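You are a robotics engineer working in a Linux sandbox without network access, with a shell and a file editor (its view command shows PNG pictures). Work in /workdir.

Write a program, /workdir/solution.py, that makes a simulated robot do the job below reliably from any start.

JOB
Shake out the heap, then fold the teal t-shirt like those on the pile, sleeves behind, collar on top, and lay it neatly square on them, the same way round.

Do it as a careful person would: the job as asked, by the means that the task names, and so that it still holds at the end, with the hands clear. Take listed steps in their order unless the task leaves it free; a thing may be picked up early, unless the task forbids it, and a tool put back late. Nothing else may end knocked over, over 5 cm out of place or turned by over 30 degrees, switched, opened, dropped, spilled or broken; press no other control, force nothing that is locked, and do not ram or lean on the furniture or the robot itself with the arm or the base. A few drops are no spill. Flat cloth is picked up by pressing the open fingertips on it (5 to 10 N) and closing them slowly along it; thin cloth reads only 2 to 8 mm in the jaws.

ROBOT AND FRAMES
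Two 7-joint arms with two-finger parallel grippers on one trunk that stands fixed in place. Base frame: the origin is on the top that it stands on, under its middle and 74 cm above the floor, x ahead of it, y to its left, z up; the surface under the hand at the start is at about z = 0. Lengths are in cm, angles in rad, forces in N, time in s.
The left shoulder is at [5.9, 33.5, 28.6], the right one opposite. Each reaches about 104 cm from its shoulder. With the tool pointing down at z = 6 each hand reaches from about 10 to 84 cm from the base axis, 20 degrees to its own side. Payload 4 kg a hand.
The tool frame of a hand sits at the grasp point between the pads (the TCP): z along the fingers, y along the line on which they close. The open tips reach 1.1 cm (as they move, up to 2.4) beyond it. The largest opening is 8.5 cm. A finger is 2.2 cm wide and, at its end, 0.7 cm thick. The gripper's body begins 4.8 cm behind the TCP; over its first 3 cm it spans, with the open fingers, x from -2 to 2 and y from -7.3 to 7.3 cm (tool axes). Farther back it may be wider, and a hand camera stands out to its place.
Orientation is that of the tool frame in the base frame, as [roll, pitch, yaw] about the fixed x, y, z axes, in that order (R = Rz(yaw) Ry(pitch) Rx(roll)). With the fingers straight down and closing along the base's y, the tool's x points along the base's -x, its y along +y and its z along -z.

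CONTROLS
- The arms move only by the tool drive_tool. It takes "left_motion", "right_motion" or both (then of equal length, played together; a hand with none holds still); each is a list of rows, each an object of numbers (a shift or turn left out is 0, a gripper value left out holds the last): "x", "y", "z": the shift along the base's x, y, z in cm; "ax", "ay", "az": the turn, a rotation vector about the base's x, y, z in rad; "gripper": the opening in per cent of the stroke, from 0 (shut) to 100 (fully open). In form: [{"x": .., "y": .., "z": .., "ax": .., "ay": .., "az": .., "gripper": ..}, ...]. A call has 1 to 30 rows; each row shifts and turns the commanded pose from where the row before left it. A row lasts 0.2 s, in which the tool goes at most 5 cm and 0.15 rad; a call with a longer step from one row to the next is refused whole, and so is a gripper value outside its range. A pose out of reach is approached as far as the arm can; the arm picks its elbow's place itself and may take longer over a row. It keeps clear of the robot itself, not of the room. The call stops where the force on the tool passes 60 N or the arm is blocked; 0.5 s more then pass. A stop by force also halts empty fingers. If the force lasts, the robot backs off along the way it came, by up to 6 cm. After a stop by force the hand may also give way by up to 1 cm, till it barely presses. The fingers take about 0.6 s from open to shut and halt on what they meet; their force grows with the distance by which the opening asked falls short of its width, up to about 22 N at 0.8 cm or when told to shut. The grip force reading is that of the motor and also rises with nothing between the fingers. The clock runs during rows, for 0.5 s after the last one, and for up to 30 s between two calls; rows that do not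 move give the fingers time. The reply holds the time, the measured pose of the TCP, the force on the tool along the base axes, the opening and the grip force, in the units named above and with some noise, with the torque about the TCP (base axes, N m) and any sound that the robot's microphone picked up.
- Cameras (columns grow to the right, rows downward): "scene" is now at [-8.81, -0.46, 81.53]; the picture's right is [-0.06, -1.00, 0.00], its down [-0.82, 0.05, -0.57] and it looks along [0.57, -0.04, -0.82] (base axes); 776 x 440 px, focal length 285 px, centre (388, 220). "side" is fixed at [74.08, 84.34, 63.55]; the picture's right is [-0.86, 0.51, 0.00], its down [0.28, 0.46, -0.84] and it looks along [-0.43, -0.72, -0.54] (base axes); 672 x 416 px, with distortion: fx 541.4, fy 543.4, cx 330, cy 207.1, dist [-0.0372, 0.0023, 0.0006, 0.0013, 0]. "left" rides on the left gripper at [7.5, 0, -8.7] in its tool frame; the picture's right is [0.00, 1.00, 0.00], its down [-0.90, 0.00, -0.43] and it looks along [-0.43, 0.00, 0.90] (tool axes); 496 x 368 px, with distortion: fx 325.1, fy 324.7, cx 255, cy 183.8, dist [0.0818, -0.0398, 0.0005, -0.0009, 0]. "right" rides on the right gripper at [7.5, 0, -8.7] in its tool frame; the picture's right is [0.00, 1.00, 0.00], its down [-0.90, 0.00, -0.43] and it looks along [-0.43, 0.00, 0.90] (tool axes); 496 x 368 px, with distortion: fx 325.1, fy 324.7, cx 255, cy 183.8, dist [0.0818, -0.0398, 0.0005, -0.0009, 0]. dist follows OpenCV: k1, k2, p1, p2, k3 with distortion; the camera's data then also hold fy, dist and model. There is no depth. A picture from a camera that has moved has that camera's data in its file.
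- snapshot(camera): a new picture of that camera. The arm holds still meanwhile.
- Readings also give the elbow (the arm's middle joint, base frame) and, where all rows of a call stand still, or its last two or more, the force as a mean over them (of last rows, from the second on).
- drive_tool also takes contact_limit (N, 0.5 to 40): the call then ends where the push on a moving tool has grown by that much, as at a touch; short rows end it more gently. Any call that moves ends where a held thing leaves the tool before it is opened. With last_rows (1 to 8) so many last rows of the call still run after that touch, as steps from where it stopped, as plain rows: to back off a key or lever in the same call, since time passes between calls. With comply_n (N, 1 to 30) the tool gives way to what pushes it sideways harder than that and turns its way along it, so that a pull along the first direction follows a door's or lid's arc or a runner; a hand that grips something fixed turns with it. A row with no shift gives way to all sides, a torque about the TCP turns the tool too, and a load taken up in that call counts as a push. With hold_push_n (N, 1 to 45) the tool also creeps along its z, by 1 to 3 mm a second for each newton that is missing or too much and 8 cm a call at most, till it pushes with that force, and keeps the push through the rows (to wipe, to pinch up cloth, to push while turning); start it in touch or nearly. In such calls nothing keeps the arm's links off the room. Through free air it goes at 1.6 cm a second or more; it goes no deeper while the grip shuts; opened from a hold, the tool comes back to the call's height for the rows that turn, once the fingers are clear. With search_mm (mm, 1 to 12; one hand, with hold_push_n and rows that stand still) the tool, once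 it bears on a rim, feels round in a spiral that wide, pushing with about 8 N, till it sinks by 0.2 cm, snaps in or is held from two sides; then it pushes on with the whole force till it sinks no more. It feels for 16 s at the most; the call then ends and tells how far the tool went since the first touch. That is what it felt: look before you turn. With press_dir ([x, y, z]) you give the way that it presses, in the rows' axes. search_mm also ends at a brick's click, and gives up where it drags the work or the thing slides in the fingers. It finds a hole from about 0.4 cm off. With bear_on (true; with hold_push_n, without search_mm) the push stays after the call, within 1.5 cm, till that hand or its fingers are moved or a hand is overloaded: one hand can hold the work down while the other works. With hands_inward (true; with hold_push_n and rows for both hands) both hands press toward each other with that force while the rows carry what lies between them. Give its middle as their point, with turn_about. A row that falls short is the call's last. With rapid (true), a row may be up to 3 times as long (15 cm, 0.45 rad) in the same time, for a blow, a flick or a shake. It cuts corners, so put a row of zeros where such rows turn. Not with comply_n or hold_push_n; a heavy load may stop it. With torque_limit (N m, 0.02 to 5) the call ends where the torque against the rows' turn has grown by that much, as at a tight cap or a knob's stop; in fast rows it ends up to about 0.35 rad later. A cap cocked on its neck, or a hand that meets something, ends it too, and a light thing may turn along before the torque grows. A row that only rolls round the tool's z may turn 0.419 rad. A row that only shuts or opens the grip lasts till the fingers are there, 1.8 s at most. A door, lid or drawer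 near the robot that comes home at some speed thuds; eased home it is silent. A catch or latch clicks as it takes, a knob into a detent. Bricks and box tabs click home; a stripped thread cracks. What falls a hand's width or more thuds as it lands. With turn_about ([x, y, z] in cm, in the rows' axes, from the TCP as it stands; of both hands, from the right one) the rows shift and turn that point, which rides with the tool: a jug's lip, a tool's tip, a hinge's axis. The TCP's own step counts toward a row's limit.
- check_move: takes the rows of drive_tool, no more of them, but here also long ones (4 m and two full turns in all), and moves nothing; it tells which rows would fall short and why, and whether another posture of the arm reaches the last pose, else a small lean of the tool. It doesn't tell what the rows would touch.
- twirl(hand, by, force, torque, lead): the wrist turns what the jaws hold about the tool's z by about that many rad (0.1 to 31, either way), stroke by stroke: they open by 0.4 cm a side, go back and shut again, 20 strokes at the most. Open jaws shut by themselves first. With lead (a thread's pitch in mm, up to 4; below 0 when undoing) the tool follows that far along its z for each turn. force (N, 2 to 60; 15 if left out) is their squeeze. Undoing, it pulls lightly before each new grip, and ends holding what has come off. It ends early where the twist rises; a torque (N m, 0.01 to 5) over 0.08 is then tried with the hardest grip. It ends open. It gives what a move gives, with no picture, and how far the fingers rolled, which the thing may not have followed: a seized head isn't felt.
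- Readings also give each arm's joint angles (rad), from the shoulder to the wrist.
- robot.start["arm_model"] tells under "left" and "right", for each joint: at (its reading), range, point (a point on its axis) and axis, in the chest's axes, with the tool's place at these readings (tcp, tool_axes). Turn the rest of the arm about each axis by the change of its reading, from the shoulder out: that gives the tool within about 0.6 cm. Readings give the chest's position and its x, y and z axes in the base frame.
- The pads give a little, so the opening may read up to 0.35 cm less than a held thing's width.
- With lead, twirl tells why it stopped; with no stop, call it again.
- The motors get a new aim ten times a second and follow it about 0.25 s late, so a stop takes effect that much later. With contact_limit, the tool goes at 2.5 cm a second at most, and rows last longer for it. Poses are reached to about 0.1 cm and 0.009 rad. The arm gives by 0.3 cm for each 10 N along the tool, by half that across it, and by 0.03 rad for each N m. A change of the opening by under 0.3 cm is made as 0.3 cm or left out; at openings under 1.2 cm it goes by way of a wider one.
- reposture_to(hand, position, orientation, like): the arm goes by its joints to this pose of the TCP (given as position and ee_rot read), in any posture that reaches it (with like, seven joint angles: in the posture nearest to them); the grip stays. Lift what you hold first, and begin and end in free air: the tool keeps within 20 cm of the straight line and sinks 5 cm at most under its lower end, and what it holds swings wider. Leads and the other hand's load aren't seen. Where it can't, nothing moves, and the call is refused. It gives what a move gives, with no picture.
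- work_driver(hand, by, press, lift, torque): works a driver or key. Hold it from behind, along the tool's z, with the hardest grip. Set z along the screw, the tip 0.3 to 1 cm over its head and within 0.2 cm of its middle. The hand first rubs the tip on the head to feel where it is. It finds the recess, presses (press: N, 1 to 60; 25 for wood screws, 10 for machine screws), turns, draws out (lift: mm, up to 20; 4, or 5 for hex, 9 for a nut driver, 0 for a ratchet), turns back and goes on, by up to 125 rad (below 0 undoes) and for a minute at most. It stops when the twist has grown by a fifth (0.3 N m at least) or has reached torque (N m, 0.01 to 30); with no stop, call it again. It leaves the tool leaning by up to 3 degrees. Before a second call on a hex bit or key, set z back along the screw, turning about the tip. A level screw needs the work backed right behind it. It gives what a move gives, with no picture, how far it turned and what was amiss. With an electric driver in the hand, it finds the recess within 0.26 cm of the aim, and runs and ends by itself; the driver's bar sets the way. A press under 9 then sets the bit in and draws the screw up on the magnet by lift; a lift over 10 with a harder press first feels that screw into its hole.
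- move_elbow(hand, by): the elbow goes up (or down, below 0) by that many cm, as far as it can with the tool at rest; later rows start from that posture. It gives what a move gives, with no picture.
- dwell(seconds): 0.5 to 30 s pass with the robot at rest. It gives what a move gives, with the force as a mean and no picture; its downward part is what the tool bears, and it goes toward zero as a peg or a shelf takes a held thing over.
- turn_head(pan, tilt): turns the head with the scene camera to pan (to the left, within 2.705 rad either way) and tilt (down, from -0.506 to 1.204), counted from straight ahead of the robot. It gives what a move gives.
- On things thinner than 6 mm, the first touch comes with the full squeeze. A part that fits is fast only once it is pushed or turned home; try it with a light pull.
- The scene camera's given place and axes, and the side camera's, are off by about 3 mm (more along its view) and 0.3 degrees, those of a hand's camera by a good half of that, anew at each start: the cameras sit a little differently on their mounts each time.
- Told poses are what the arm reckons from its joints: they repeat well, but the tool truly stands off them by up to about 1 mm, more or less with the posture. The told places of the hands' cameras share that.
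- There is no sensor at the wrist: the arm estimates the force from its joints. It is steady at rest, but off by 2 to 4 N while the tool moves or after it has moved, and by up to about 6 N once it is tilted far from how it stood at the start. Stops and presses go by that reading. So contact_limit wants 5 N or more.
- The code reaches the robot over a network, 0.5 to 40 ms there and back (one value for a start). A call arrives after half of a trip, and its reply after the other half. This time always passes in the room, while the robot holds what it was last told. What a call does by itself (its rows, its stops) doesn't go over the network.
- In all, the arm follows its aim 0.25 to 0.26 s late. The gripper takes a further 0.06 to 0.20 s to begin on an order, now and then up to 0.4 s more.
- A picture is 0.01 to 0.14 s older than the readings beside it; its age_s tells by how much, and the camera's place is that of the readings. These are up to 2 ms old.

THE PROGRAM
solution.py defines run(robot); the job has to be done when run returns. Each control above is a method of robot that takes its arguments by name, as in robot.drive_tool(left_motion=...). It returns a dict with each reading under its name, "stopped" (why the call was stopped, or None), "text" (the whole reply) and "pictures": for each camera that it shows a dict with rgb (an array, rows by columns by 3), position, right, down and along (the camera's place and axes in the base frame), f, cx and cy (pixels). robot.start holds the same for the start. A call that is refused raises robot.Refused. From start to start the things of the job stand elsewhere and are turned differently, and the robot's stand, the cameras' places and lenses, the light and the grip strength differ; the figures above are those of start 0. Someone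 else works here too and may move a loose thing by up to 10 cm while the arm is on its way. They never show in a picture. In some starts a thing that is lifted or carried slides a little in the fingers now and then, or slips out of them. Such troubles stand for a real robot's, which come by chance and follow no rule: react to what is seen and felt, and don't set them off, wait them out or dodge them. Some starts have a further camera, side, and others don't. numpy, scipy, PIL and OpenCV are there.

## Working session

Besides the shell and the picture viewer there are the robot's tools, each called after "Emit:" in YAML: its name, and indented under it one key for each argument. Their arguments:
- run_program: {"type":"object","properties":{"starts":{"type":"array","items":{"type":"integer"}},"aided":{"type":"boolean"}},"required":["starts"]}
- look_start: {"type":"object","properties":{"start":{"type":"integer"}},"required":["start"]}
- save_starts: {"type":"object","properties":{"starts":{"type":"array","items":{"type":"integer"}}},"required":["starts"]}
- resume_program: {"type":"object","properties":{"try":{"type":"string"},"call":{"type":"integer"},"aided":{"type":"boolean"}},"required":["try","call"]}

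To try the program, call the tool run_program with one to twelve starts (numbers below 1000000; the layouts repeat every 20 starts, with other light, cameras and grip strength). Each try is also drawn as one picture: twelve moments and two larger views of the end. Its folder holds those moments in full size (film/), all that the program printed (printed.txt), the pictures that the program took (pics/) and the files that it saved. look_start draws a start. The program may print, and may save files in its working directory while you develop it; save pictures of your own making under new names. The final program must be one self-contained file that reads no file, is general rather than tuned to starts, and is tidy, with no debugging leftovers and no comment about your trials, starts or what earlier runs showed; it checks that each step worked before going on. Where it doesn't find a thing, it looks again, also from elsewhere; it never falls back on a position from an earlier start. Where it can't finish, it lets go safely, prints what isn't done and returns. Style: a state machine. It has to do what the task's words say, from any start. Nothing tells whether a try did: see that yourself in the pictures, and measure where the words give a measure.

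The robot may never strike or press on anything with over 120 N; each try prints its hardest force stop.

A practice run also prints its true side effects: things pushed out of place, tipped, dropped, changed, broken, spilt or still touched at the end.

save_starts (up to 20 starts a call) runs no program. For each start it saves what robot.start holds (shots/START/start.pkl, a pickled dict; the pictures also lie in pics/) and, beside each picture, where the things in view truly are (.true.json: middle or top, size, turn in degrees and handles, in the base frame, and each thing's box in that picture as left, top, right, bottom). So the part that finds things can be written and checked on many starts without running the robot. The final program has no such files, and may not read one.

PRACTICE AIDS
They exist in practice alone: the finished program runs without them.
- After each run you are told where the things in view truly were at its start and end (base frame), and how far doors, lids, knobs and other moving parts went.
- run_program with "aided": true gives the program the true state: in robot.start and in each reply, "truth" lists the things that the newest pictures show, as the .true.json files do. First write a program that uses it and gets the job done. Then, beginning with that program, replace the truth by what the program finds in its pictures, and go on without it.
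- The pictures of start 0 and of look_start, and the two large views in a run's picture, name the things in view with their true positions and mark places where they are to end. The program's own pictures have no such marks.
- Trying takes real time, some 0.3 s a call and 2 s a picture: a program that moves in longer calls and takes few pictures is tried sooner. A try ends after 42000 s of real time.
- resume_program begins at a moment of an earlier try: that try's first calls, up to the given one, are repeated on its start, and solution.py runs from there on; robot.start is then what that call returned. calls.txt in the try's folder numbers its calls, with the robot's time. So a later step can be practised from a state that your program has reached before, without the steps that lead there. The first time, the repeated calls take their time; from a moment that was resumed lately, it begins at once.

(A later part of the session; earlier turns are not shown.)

```bash
cd /workdir && ls && wc -l src/*.py
```

```text
__pycache__
cs.py
dev.py
dry.py
exp.py
exp2.py
fl.py
fs.py
gw.py
hg.py
hs.py
kin.py
lg.py
lib.py
m1.err
m2.err
mk.sh
mock.py
mock0.py
pics
pk.py
q3.py
rl.py
runs
setvar.py
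sh.py
shots
solution.py
src
src_008
src_010
src_013
src_015
src_017
start0
sv.py
t1.py
t10.py
t11.py
t12.py
t13.py
t14.py
t15.py
t16.py
t17.py
t18.py
t19.py
t2.py
t20.py
t21.py
t22.py
t3.py
t4.py
t5.py
t6.py
t7.py
t8.py
t9.py
v
vis.py
vs.py
vw.py
  196 src/a_geo.py
  176 src/b_see.py
  237 src/c_shirt.py
  285 src/d_arms.py
  256 src/e_plan.py
  495 src/f_job.py
 1645 total
```

```bash
cd /workdir && cat src/f_job.py
```

```text
# ---------------------------------------------------------------- the job

HEAD = dict(pan=0.0, tilt=1.0)
MOST_STEPS, MOST_SHAKES, MOST_SECONDS = 100, 10, 800.0
FULL_STRETCH = 47.0          # a shirt drawn out this far lies between two opposite corners
HEAP_AREA = 450.0            # a shirt this small is heaped so high that only its near rim is seen in its true place
DOWN, UNKNOWN, UP = 1, 0, -1         # how the shirt's front lies
SHOW = np.array([44.0, 0.0])         # where the head camera sees the hanging shirt
ROUNDING = np.array([1.4, 0.9])      # by so much the creases lie farther apart than the edges that are seen


class GiveUp(Exception):
    """The job cannot be finished."""


class Pile:
    """The folded shirts on their board, as measured from above."""

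    def __init__(self, middle, collar, size, top, emblem):
        self.middle, self.collar, self.size, self.top, self.emblem = middle, collar, size, top, emblem
        self.frame = Frame(middle + (size[0] / 2 - MIDDLE[1]) * direction(collar), collar + np.pi)

    def footprint(self, margin):
        corners = np.array([[1, 1], [1, -1], [-1, -1], [-1, 1]]) * (self.size / 2 + margin)
        return self.middle + turned(corners, self.collar)

    def body(self):
        return np.r_[at_height(self.footprint(1.0), 0.0), at_height(self.footprint(0.8), self.top)]

    def matches(self, other):
        """Whether another pile has this one's edges, and its emblem about where this one has it."""
        sticking_out = np.abs(turned(other.footprint(0.0) - self.middle, -self.collar)) - self.size / 2
        return sticking_out.max() < 2.6 and length(other.emblem - self.emblem) < 5.6


def emblem_near(view, place, radius):
    """The middle of the whole yellow emblem nearest to a place, or None."""
    found = []
    for part in blobs(morph(view.yellow, cv2.MORPH_CLOSE, 0.25), 18):
        ring = morph(part, cv2.MORPH_DILATE, 1.75) & ~morph(part, cv2.MORPH_DILATE, 1.0)
        middle = PLACES[part].mean(0)
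        if view.teal[ring].mean() > 0.6 and view.seen[ring].all() and length(middle - place) < radius:
            found.append(middle)
    return min(found, key=lambda middle: length(middle - place), default=None)


def cloth_in(view, least_area=60):
    cloth = morph(view.teal, cv2.MORPH_OPEN, 0.25)
    cloth |= view.yellow & morph(cloth, cv2.MORPH_CLOSE, 2.5)
    return blobs(morph(cloth, cv2.MORPH_CLOSE, 0.5), least_area)


class Job:
    """A state machine: each state is a method that returns the next one."""

    def __init__(self, robot):
        self.robot, self.arms, self.matcher = robot, Arms(robot), Matcher()
        self.table = self.pile = self.planner = None
        self.shirt = self.view = self.frame = self.plan = None
        self.grips = []              # where the shirt was last let go
        self.misses = []             # where pinches have missed it since
        self.face = UNKNOWN
        self.history = []            # the states so far
        self.holds = []              # the holds by which the shirt has been laid flat
        self.resume = None           # the state that follows a setback

    def run(self):
        state = self.survey
        while state is not None:
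            if state != self.let_go:
                late = state in (self.shake, self.stretch) and self.arms.reading["clock"] > MOST_SECONDS
                if late or len(self.history) >= MOST_STEPS or self.history.count("shake") > MOST_SHAKES:
                    raise GiveUp("too many attempts")
                self.resume = self.inspect if self.planner else self.survey
            self.history.append(state.__name__)
            try:
                state = state()
            except (Setback, self.robot.Refused) as setback:
                print(f"{self.history[-1]}: {setback}")
                state = self.let_go
            if self.history[-4:] == ["let_go"] * 4:
                raise GiveUp("the arms cannot be freed")

    # ---- looking

    def survey(self):
        """Finds the table and the pile, and plans the use of the table."""
        tries = self.history.count("survey")
        if tries > 4:
            raise GiveUp("the pile is not to be found")
        self.robot.turn_head(**HEAD)
        self.arms.park()
        view = View([self.arms.picture("scene")] + (self.look_around() if tries > 1 else []), 0.0)
        self.table = find_table(view)
        if self.table is None:
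            raise Setback("the table is not in view")
        wood = is_wood(view.colour) & view.seen & self.table & morph(view.teal, cv2.MORPH_DILATE, 4.0)
        parts = [part for part in cloth_in(view) if (part & self.table).any()]
        if not parts:
            raise Setback("no shirt is in view")
        parts.sort(key=lambda part: -area(wood & ~part & morph(part, cv2.MORPH_DILATE, 4.0)))
        self.pile = self.measure_pile(0.95 * PLACES[parts[(tries > 2) % len(parts)]].mean(0))
        self.planner = Planner(self.table, self.pile)
        return self.inspect

    def look_around(self):
        """Pictures from both hands, and from the head turned to either side."""
        pictures = [self.arms.picture(hand) for hand in HANDS]
        for pan in (0.7, -0.7):
            self.robot.turn_head(pan=pan, tilt=HEAD["tilt"])
            pictures.append(self.arms.picture("scene"))
        self.robot.turn_head(**HEAD)
        return pictures

    def measure_pile(self, place):
        """Measures the pile from two places above it."""
        hand, picture = self.arms.overhead(place + 16.0 * direction(np.arange(8) * np.pi / 4), heights=[50])
        here, other = self.arms.pose[hand], HANDS[hand == "left"]
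        turns = np.array([-2.4, -1.6, 1.6, 2.4, np.pi])
        beside = shifted(here, 15.0 * direction(here[3] + turns))
        margins = ease({hand: beside[:, None], other: PARKED[other][None, None]})
        self.arms.move(leg({hand: beside[np.argmax(np.minimum(margins, 5.0) - np.abs(turns))]}, FAST))
        pictures, sights = [self.arms.picture(hand), picture], []
        for picture in pictures:
            emblem = emblem_near(View([picture], 0.0), place, 25.0)
            if emblem is None:
                raise Setback("the pile is not where it seemed to be")
            sights.append((emblem, (picture["position"][:2] - emblem) / picture["position"][2]))
        apart, closing = sights[0][0] - sights[1][0], sights[1][1] - sights[0][1]
        top = float(apart @ closing / (closing @ closing))
        emblem = sights[1][0] + top * sights[1][1]
        view = View(pictures[1:], top - 0.6)
        part = next((part for part in cloth_in(view, 300) if sample(part, emblem)), None)
        if part is None or not 1.0 < top < 15.0:
            raise Setback("the pile cannot be measured")
        middle, angle, size = rectangle(filled(hull(outline(part))))
        quarter = max(range(4), key=lambda k: direction(angle + k * np.pi / 2) @ (middle - emblem))
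        return Pile(middle, angle + quarter * np.pi / 2, size[::-1] if quarter % 2 else size, top, emblem)

    def watch_pile(self):
        """Parks the hands, and measures the pile anew where its emblem has moved."""
        self.arms.park()
        for camera in (HANDS[int(self.pile.middle[1] < 0)], "scene"):
            emblem = emblem_near(View([self.arms.picture(camera)], self.pile.top), self.pile.emblem, 12.0)
            if emblem is not None:
                break
        if emblem is not None and length(emblem - self.pile.emblem) > 1.5:
            pile = self.measure_pile(self.pile.middle + emblem - self.pile.emblem)
            if np.abs(pile.size - self.pile.size).max() < 2.0 and pile.top < self.pile.top + 1.2:
                self.pile, self.planner = pile, Planner(self.table, pile)
            self.arms.park()

    def see_shirt(self, pictures, height):
        self.view = View([without(picture, self.pile.body()) for picture in pictures], height)
        near = morph(self.table, cv2.MORPH_DILATE, 2.0)
        parts = [part for part in cloth_in(self.view) if area(part & near) > 0.5 * area(part)]
        self.shirt = parts[0] if parts else None
        return self.shirt is not None

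    def look_down(self, part, level, heights, edge=None):
        """The shirt's shape, seen from straight above; it should lie on a part of the pattern."""
        for _ in range(3):
            expected = self.frame.to_table(part)
            if not self.see_shirt([self.arms.overhead(dotted(expected))[1]], level):
                raise Setback("the shirt is not where it was left")
            shift = PLACES[self.shirt].mean(0) - PLACES[filled(expected)].mean(0)
            if length(shift) < 3.5:
                break
            self.frame = Frame(self.frame.middle + shift, self.frame.neck)
        shape = Shape(self.shirt, self.frame, heights, edge)
        self.frame = shape.frame
        return shape

    def inspect(self):
        """Looks at the shirt on the table and chooses how to open it further."""
        self.watch_pile()
        picture = self.arms.picture("scene")
        if not (self.see_shirt([picture], 0.6) or self.see_shirt([picture] + self.look_around(), 0.6)):
            raise GiveUp("the shirt is not on the table")
        if self.grips and area(self.shirt) > 0.45 * cv2.contourArea(PATTERN.astype(np.float32)):
            flat = self.matcher.fit(self.shirt, self.view.seen, True)[0]
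            printed = area(self.view.yellow & morph(self.shirt, cv2.MORPH_ERODE, 2.0)) > 10
            if flat.overlap > 0.84:
                self.face = UP if printed else DOWN if self.face == UNKNOWN else self.face
                shape = Shape(self.shirt, flat.frame, TORSO)
                if self.face == DOWN and self.lies_flat(shape):
                    self.frame = shape.frame
                    return self.fold_first_side
            fit = flat if flat.overlap > 0.86 else self.matcher.fit(self.shirt, self.view.seen, False)[0]
            ways = [(BY_SIDE, self.spread), (BY_HEM, self.smooth)]
            if self.face != UP and not printed and self.holds[-2:] != [BY_HEM] * 2:
                ways.reverse()
            for hold, state in ways:
                self.plan = self.plan_hang(fit, hold)
                if self.plan and (self.holds[-3:] != [hold] * 3 or len(self.grips) == 1):
                    return state
        if len(self.grips) == 1 and len(self.misses) < 3 and longest_way(self.shirt)[1] > FULL_STRETCH:
            return self.stretch
        return self.shake

    def corner(self, fit, point):
        """A corner of the hem or of a cuff as the outline shows it, or None; a cuff may have slid into its sleeve."""
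        outward = on_side(unit([1.0, 0.1] if point[1] else [1.0, -1.0]), np.sign(point[0]))
        for back in (0.0, 4.0) if point[1] else (0.0,):
            corner = corner_near(outline(self.shirt), *fit.locate(point - back * outward, outward), 6.5)
            if corner is not None:
                return corner
        return None

    def lies_flat(self, shape):
        """Whether the shirt's body lies smooth, at its full size and where the hands can fold it.

        Faults that the folds will hide are allowed where more hanging has not removed them."""
        leeway = np.clip(len(self.holds) - 2, 0, 3)
        hem, shoulders = shape.ends([-13, -7, 0, 7, 13])[0], shape.ends([-9, -7, 7, 9])[1]
        lengths, panel = shoulders - np.median(hem), filled(shape.frame.to_table(PANEL)) & self.shirt
        least_margin = min(min(self.planner.folding_margins(self.planner.best_flat)) - 1.0, -1.0)
        return (shape.widths().min() > 31.5 - 0.4 * leeway and np.ptp(hem) < 2.8 + 0.4 * leeway
                and lengths.mean() > 44.0 - leeway and lengths.min() > 42.5 - leeway
                and creased(self.view, panel) < 0.03 + 0.004 * leeway
                and abs(wrap(shape.frame.neck - self.planner.best_flat.neck)) < 0.6 + 0.4 * leeway
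                and min(self.planner.folding_margins(shape.frame)) > least_margin - 0.5 * leeway)

    def plan_hang(self, fit, hold):
        """The best paths by which to hang the shirt up and the hand at the hold's first corner, or None."""
        options = []
        for side in (1, -1) if fit.overlap > 0.82 else ():
            grips, doubt, line = [], 0.0, hold.axes(side)[1]
            for point, inset in zip(on_side(hold.corners, side), on_side(hold.insets, side)):
                corner = self.corner(fit, point)
                bare = fit.cover(point) < -2.5 or abs(fit.beyond_fold(point)) < 3.5
                if corner is not None and bare and self.missed_at(corner) < 3:
                    place, (along, inset) = fit.locate(point, [line, inset])
                    inset = inset + unit(inset) * self.missed_at(corner)
                    grips.append(poses(corner + inset, 0.0, heading_of(along)))
                    doubt += length(place - corner)
            if len(grips) < 2:
                continue
            for margin, paths, first in self.ways_to_hang(grips, hold.span - 5.0, hold.depth + 7.0):
                lays = {face: self.planner.flat_lay(hold, at(paths, -1), first, side * face)[0] for face in (DOWN, UP)}
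                worth = np.mean([max(lays[face], lays[-face] - 3.0) for face in ([self.face] if self.face else lays)])
                options.append((min(margin, 1.0) + worth - 0.3 * doubt, paths, first))
        return max(options, key=lambda option: option[0])[1:] if options else None

    def ways_to_hang(self, grips, span, height):
        """Paths from two pinches to the shirt hanging across in front of the robot, for either hand first."""
        grips = np.array(grips)
        line = grips[1, :2] - grips[0, :2]
        span = min(span, length(line) + 4.0)
        for first in HANDS:
            goal = np.pi / 2 * (-1 if first == "left" else 1)
            turn = wrap(goal - heading_of(line))
            hanging = poses(SHOW + np.outer([-0.5, 0.5], span * direction(goal)), height,
                            grips[:, 3] + wrap(heading_of(line) - grips[:, 3]) + turn)
            tracks = carried(grips, hanging, [0.0, 0.0, 0.5, 1.0])
            tracks[..., 2] = [0.0, 6.0, 0.6 * height, height]
            for margin, paths in each_way(tracks, first):
                margin = min(margin, 10 * (2.0 - abs(turn)))
                if margin > -2.0:
                    yield margin, self.arms.unwound(paths), first

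    # ---- pinching

    def missed_at(self, place):
        return sum(length(place - miss) < 6.0 for miss in self.misses)

    def pinch(self, goals, pinch, retry=None):
        """Pinches the shirt if it still lies as it was seen; after a miss the state retry may try twice more."""
        otherwise = self.resume
        if retry and self.history[-5::2] != [retry.__name__] * 3:
            self.resume = retry
        self.arms.approach(goals, pinch)
        now = View([without(self.arms.picture("scene"), self.pile.body())], 0.6)
        bare = morph(self.view.seen & ~self.view.teal & ~self.shirt, cv2.MORPH_ERODE, 2.5)
        if area(morph(now.teal & bare & self.table & (self.planner.off_pile > 8), cv2.MORPH_OPEN, 0.5)) > 25:
            raise Setback("the shirt has been moved")
        self.arms.pinch(goals, pinch)
        self.misses += [goal[:2] for hand, goal in goals.items() if not self.arms.holds(hand)]
        self.arms.check_hold(goals)
        self.misses, self.resume = [], otherwise

    # ---- opening the shirt

    def shake(self):
        """Takes the shirt by one end, shakes it and draws it out over the table."""
        way, _ = longest_way(self.shirt)
        ways = [way, -way, *direction(np.arange(12) * np.pi / 6)]
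        middle, options = PLACES[self.shirt].mean(0), []
        for tip, outward in (tip_of(self.shirt, way) for way in ways):
            missed = self.missed_at(tip)
            worth = min(length(tip - grip) for grip in self.grips or [middle]) - 3.0 * missed ** 2
            if area(self.shirt) < HEAP_AREA:
                worth -= 0.3 * length(tip)
            for (hand, other), flip in itertools.product((HANDS, HANDS[::-1]), (0.0, np.pi)):
                grip = poses(tip - (AT_TIP.inset + 1.2 * missed) * outward, 0.0, heading_of(outward) + flip)
                grip[3] = azimuth(hand, grip) + wrap(grip[3] - azimuth(hand, grip))
                margin = min(ease({hand: grip[None], other: PARKED[other][None]}),
                             sample(self.planner.room, grip[:2]) + 2.0)
                options.append((worth + 5 * min(margin - 1.0, 0.0) + 0.05 * margin, hand, grip))
        _, hand, grip = max(options, key=lambda option: option[0])
        self.pinch({hand: grip}, AT_TIP)
        self.draw_out(hand)
        return self.inspect

    def draw_out(self, hand):
        """Shakes the shirt that one hand holds and draws it out over the table."""
        path, here = self.planner.lane(hand), self.arms.pose[hand]
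        self.face = UNKNOWN
        high = {hand: reaching(hand, poses(0.5 * (path[0, :2] + path[2, :2]), 66.0, path[1, 3]))}
        self.arms.move(leg({hand: in_reach(hand, shifted(here, z=max(18.0 - here[2], 0.0)))}, FAST),
                       leg(high, FAST), *shaking(high, 2, 10.0), leg({hand: path[0]}, FAST))
        self.arms.check_hold([hand])
        self.arms.follow({hand: path}, [7.0] * 4, 70)
        self.grips = [path[-3, :2]]

    def hang(self, paths, pinch, widest, relax, strokes):
        """Pinches the shirt with both hands, lifts it, pulls it just taut and shakes it."""
        def apart(by):
            line = unit(self.arms.pose["left"][:2] - self.arms.pose["right"][:2])
            return {hand: shifted(self.arms.pose[hand], sign * by / 2 * line) for hand, sign in zip(HANDS, (1, -1))}

        self.pinch(at(paths, 0), pinch)
        self.face = UNKNOWN
        self.arms.move(leg(at(paths, 1)), leg(at(paths, 2), FAST), leg(at(paths, 3), FAST))
        self.arms.check_hold(HANDS)
        span = length(self.arms.pose["left"][:2] - self.arms.pose["right"][:2])
        self.arms.move(leg(apart(max(widest - span, relax)), 0.5), contact_limit=6.0)
        self.arms.check_hold(HANDS)
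        eased = apart(-relax)
        self.arms.move(leg(eased), *shaking(eased, strokes, 7.0), leg(rows=1))
        self.arms.check_hold(HANDS)

    def lay(self, paths):
        """Carries the hanging shirt to the start of the paths and lays it along them."""
        way = carried(*(np.array([pair[hand] for hand in HANDS]) for pair in (self.arms.pose, at(paths, 0))), [0.5, 1])
        self.arms.move(*[leg(dict(zip(HANDS, way[:, i]))) for i in (0, 1)], leg(rows=1))
        self.arms.follow(paths, [BRISK, BRISK, BRISK, STEADY], 45)
        self.grips = [path[-3, :2] for path in paths.values()]

    def stretch(self):
        """Lifts the drawn-out shirt by both ends and lays it down, which leaves it folded just once."""
        way, _ = longest_way(self.shirt)
        grips = []
        for sign in (-1, 1):
            tip, outward = tip_of(self.shirt, sign * way)
            grips.append(poses(tip - (AT_END.inset + self.missed_at(tip)) * outward, 0.0, heading_of(sign * outward)))
        chord = length(grips[1][:2] - grips[0][:2])
        options = [(min(margin, 1.0) + self.planner.sheet_lay(at(paths, -1))[0], paths)
                   for margin, paths, _ in self.ways_to_hang(grips, chord - 2.0, 44.0)]
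        if not options:
            return self.shake
        self.hang(max(options, key=lambda option: option[0])[1], AT_END, 55.5, 1.5, 1)
        self.lay(self.planner.sheet_lay(self.arms.pose)[1])
        return self.inspect

    def hang_and_lay(self, hold):
        """Hangs the shirt up open, looks for its print and lays it flat, face down if the arms can."""
        paths, first = self.plan
        self.hang(paths, AT_CORNER, hold.widest, 2.5, hold.strokes)
        start, end = self.arms.pose[first], self.arms.pose[HANDS[first == "left"]]
        line = unit(end[:2] - start[:2])
        along, depth = np.meshgrid(np.arange(4, length(end[:2] - start[:2]), CELL), np.arange(5, 40, CELL))
        colour, seen = resample(self.arms.picture("scene"), at_height(start[:2] + along[..., None] * line, start[2] - depth))
        near_side = left_of(line) * np.sign(-left_of(line) @ start[:2])
        shows_print = area(is_yellow(colour) & seen & morph(is_teal(colour), cv2.MORPH_CLOSE, 3.0)) > 1.0
        side = hold.side_for(line, near_side if shows_print else -near_side)
        down, up = (self.planner.flat_lay(hold, self.arms.pose, first, s) for s in (side, -side))
        face = DOWN if down[0] > min(up[0] - 2.0, -3.5) else UP
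        self.lay(down[1] if face == DOWN else up[1])
        self.face = face
        self.holds.append(hold)
        return self.inspect

    def spread(self):
        """Opens the shirt by the hem and the cuff of one side, which lets either face be laid down."""
        return self.hang_and_lay(BY_SIDE)

    def smooth(self):
        """Hangs the shirt by its hem and lays it down smooth."""
        return self.hang_and_lay(BY_HEM)

    # ---- folding

    def fold(self, tracks, pinch, retry):
        """Runs a fold in the way that is easiest for the arms, and lets go."""
        ways = [both_hands(self.frame.tracks(tracks), first) for first in HANDS]
        paths = self.arms.unwound(max(ways, key=lambda way: way[0])[1])
        self.pinch(at(paths, 0), pinch, retry)
        self.arms.follow(paths, [BRISK] * 5 + [STEADY], 38)

    def fold_side(self, shape, side, crease, retry):
        """Folds a side over along a line that is so far from the middle."""
        corner = corner_near(self.frame.to_pattern(outline(self.shirt)), on_side(HEM, side), unit([side, -1.0]), 7.0)
        if corner is None:
            raise Setback("a corner of the hem is not flat")
        starts = np.array([corner + [-side * AT_SIDE.inset, 1.5], shape.sleeve(side)])
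        starts[:, 0] -= side * 0.7 * np.array([self.missed_at(place) for place in self.frame.to_table(starts)])
        self.fold(side_fold_tracks(side, starts, crease), AT_SIDE, retry)

    def fold_first_side(self):
        """Folds one side with its sleeve onto the back."""
        shape = self.look_down(PATTERN, 0.4, TORSO)
        self.fold_side(shape, 1, self.pile.size[1] / 2, self.fold_first_side)
        return self.fold_second_side

    def fold_second_side(self):
        """Folds the other side, so that the shirt gets the width of those on the pile."""
        half = (self.pile.size[1] + ROUNDING[1]) / 2
        shape = self.look_down(np.minimum(PATTERN, [half + 1.0, 99]), 0.5, BODY, half)
        folded, flat = shape.sides()
        if np.abs(folded - half).max() > 2.5 or abs(flat[:len(TORSO)].mean() + HEM[0]) > 3.0:
            raise Setback("the first side is not folded straight")
        self.fold_side(shape, -1, half, self.fold_second_side)
        return self.fold_half

    def fold_half(self):
        """Folds the hem up to the shoulders."""
        shape = self.look_down(np.clip(PATTERN, [-12, -9], [12, 99]), 0.6, BODY)
        widths = shape.widths()
        if np.abs(widths - self.pile.size[1]).max() > 4.0:
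            raise Setback("the sides are not folded straight")
        spacing = widths[:3].mean() / 2 - 1.8
        crease = shape.ends([-7, -6, 6, 7])[1].mean() - self.pile.size[0] - ROUNDING[0] - 0.6
        hem = shape.ends([spacing, -spacing])[0] + 0.5 * bool(self.misses)
        self.fold(half_fold_tracks(hem, crease, spacing), AT_HEM, self.fold_half)
        return self.stack

    def stack(self):
        """Takes the folded shirt by its fold and lays it on the pile, which turns its front up."""
        self.watch_pile()
        shape = self.look_down(np.array([[-13, 19.0], [13, 19], [13, 48], [-13, 48]]), 1.0, BODY[BODY > 25])
        low, high = np.percentile(shape.points, [0.5, 99.5], axis=0)
        size = (high - low)[::-1]
        if np.abs(size - self.pile.size - ROUNDING).max() > 2.4 or area(self.shirt) < 0.84 * size.prod():
            raise Setback("the shirt is not folded square")
        end = (size[0] + self.pile.size[0]) / 2 - AT_FOLD.gathered + 0.8
        fold = shape.ends([GRIP_SPACING, -GRIP_SPACING])[0]
        paths = self.arms.unwound(self.planner.stacking(self.frame, fold, end)[1])
        self.pinch(at(paths, 0), AT_FOLD, self.stack)
        self.arms.move(*[leg(at(paths, i), STEADY) for i in range(1, 4)])
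        self.arms.check_hold(HANDS)
        self.resume = self.check_stack
        self.arms.move(*[leg(at(paths, i), STEADY) for i in range(4, 8)])
        self.arms.check_hold(HANDS)
        self.arms.follow(paths, [STEADY] * 4, 40)
        return self.check_stack

    def check_stack(self):
        """Ends the job if the shirt lies square on the pile."""
        self.resume = self.take_back if self.history[-3] == "check_stack" else self.check_stack
        now = self.measure_pile(self.pile.middle)
        if now.top < self.pile.top + 0.7:
            return self.inspect
        if not self.pile.matches(now):
            raise Setback("the shirt does not lie square on the pile")
        self.arms.park()
        return None

    def take_back(self):
        """Lifts the shirt straight off the pile and draws it out over the table."""
        hand = HANDS[int(self.pile.middle[1] < 0)]
        grip = poses(self.pile.middle, self.pile.top + 1.0)
        grip[3] = azimuth(hand, grip)
        self.arms.approach({hand: grip}, ON_PILE)
        self.arms.pinch([hand], ON_PILE)
        self.arms.check_hold([hand])
        self.arms.move(leg({hand: reaching(hand, shifted(grip, z=45.0))}))
        self.draw_out(hand)
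        return self.inspect

    # ---- after a setback

    def let_go(self):
        """Puts down whatever is still held and clears the hands."""
        self.arms.settle(HANDS)
        lifted = [hand for hand in HANDS if self.arms.holds(hand) and self.arms.pose[hand][2] > 8.0]
        try:
            if lifted and self.history[-2] != "let_go":
                other = HANDS[lifted[0] == "left"]
                self.arms.release([other])
                self.arms.travel({other: PARKED[other]})
                self.draw_out(lifted[0])
        finally:
            self.arms.release(HANDS)
        return self.resume


def run(robot):
    job = Job(robot)
    try:
        job.run()
    except GiveUp as reason:
        print(f"The shirt is not folded and on the pile: {reason}.")
```

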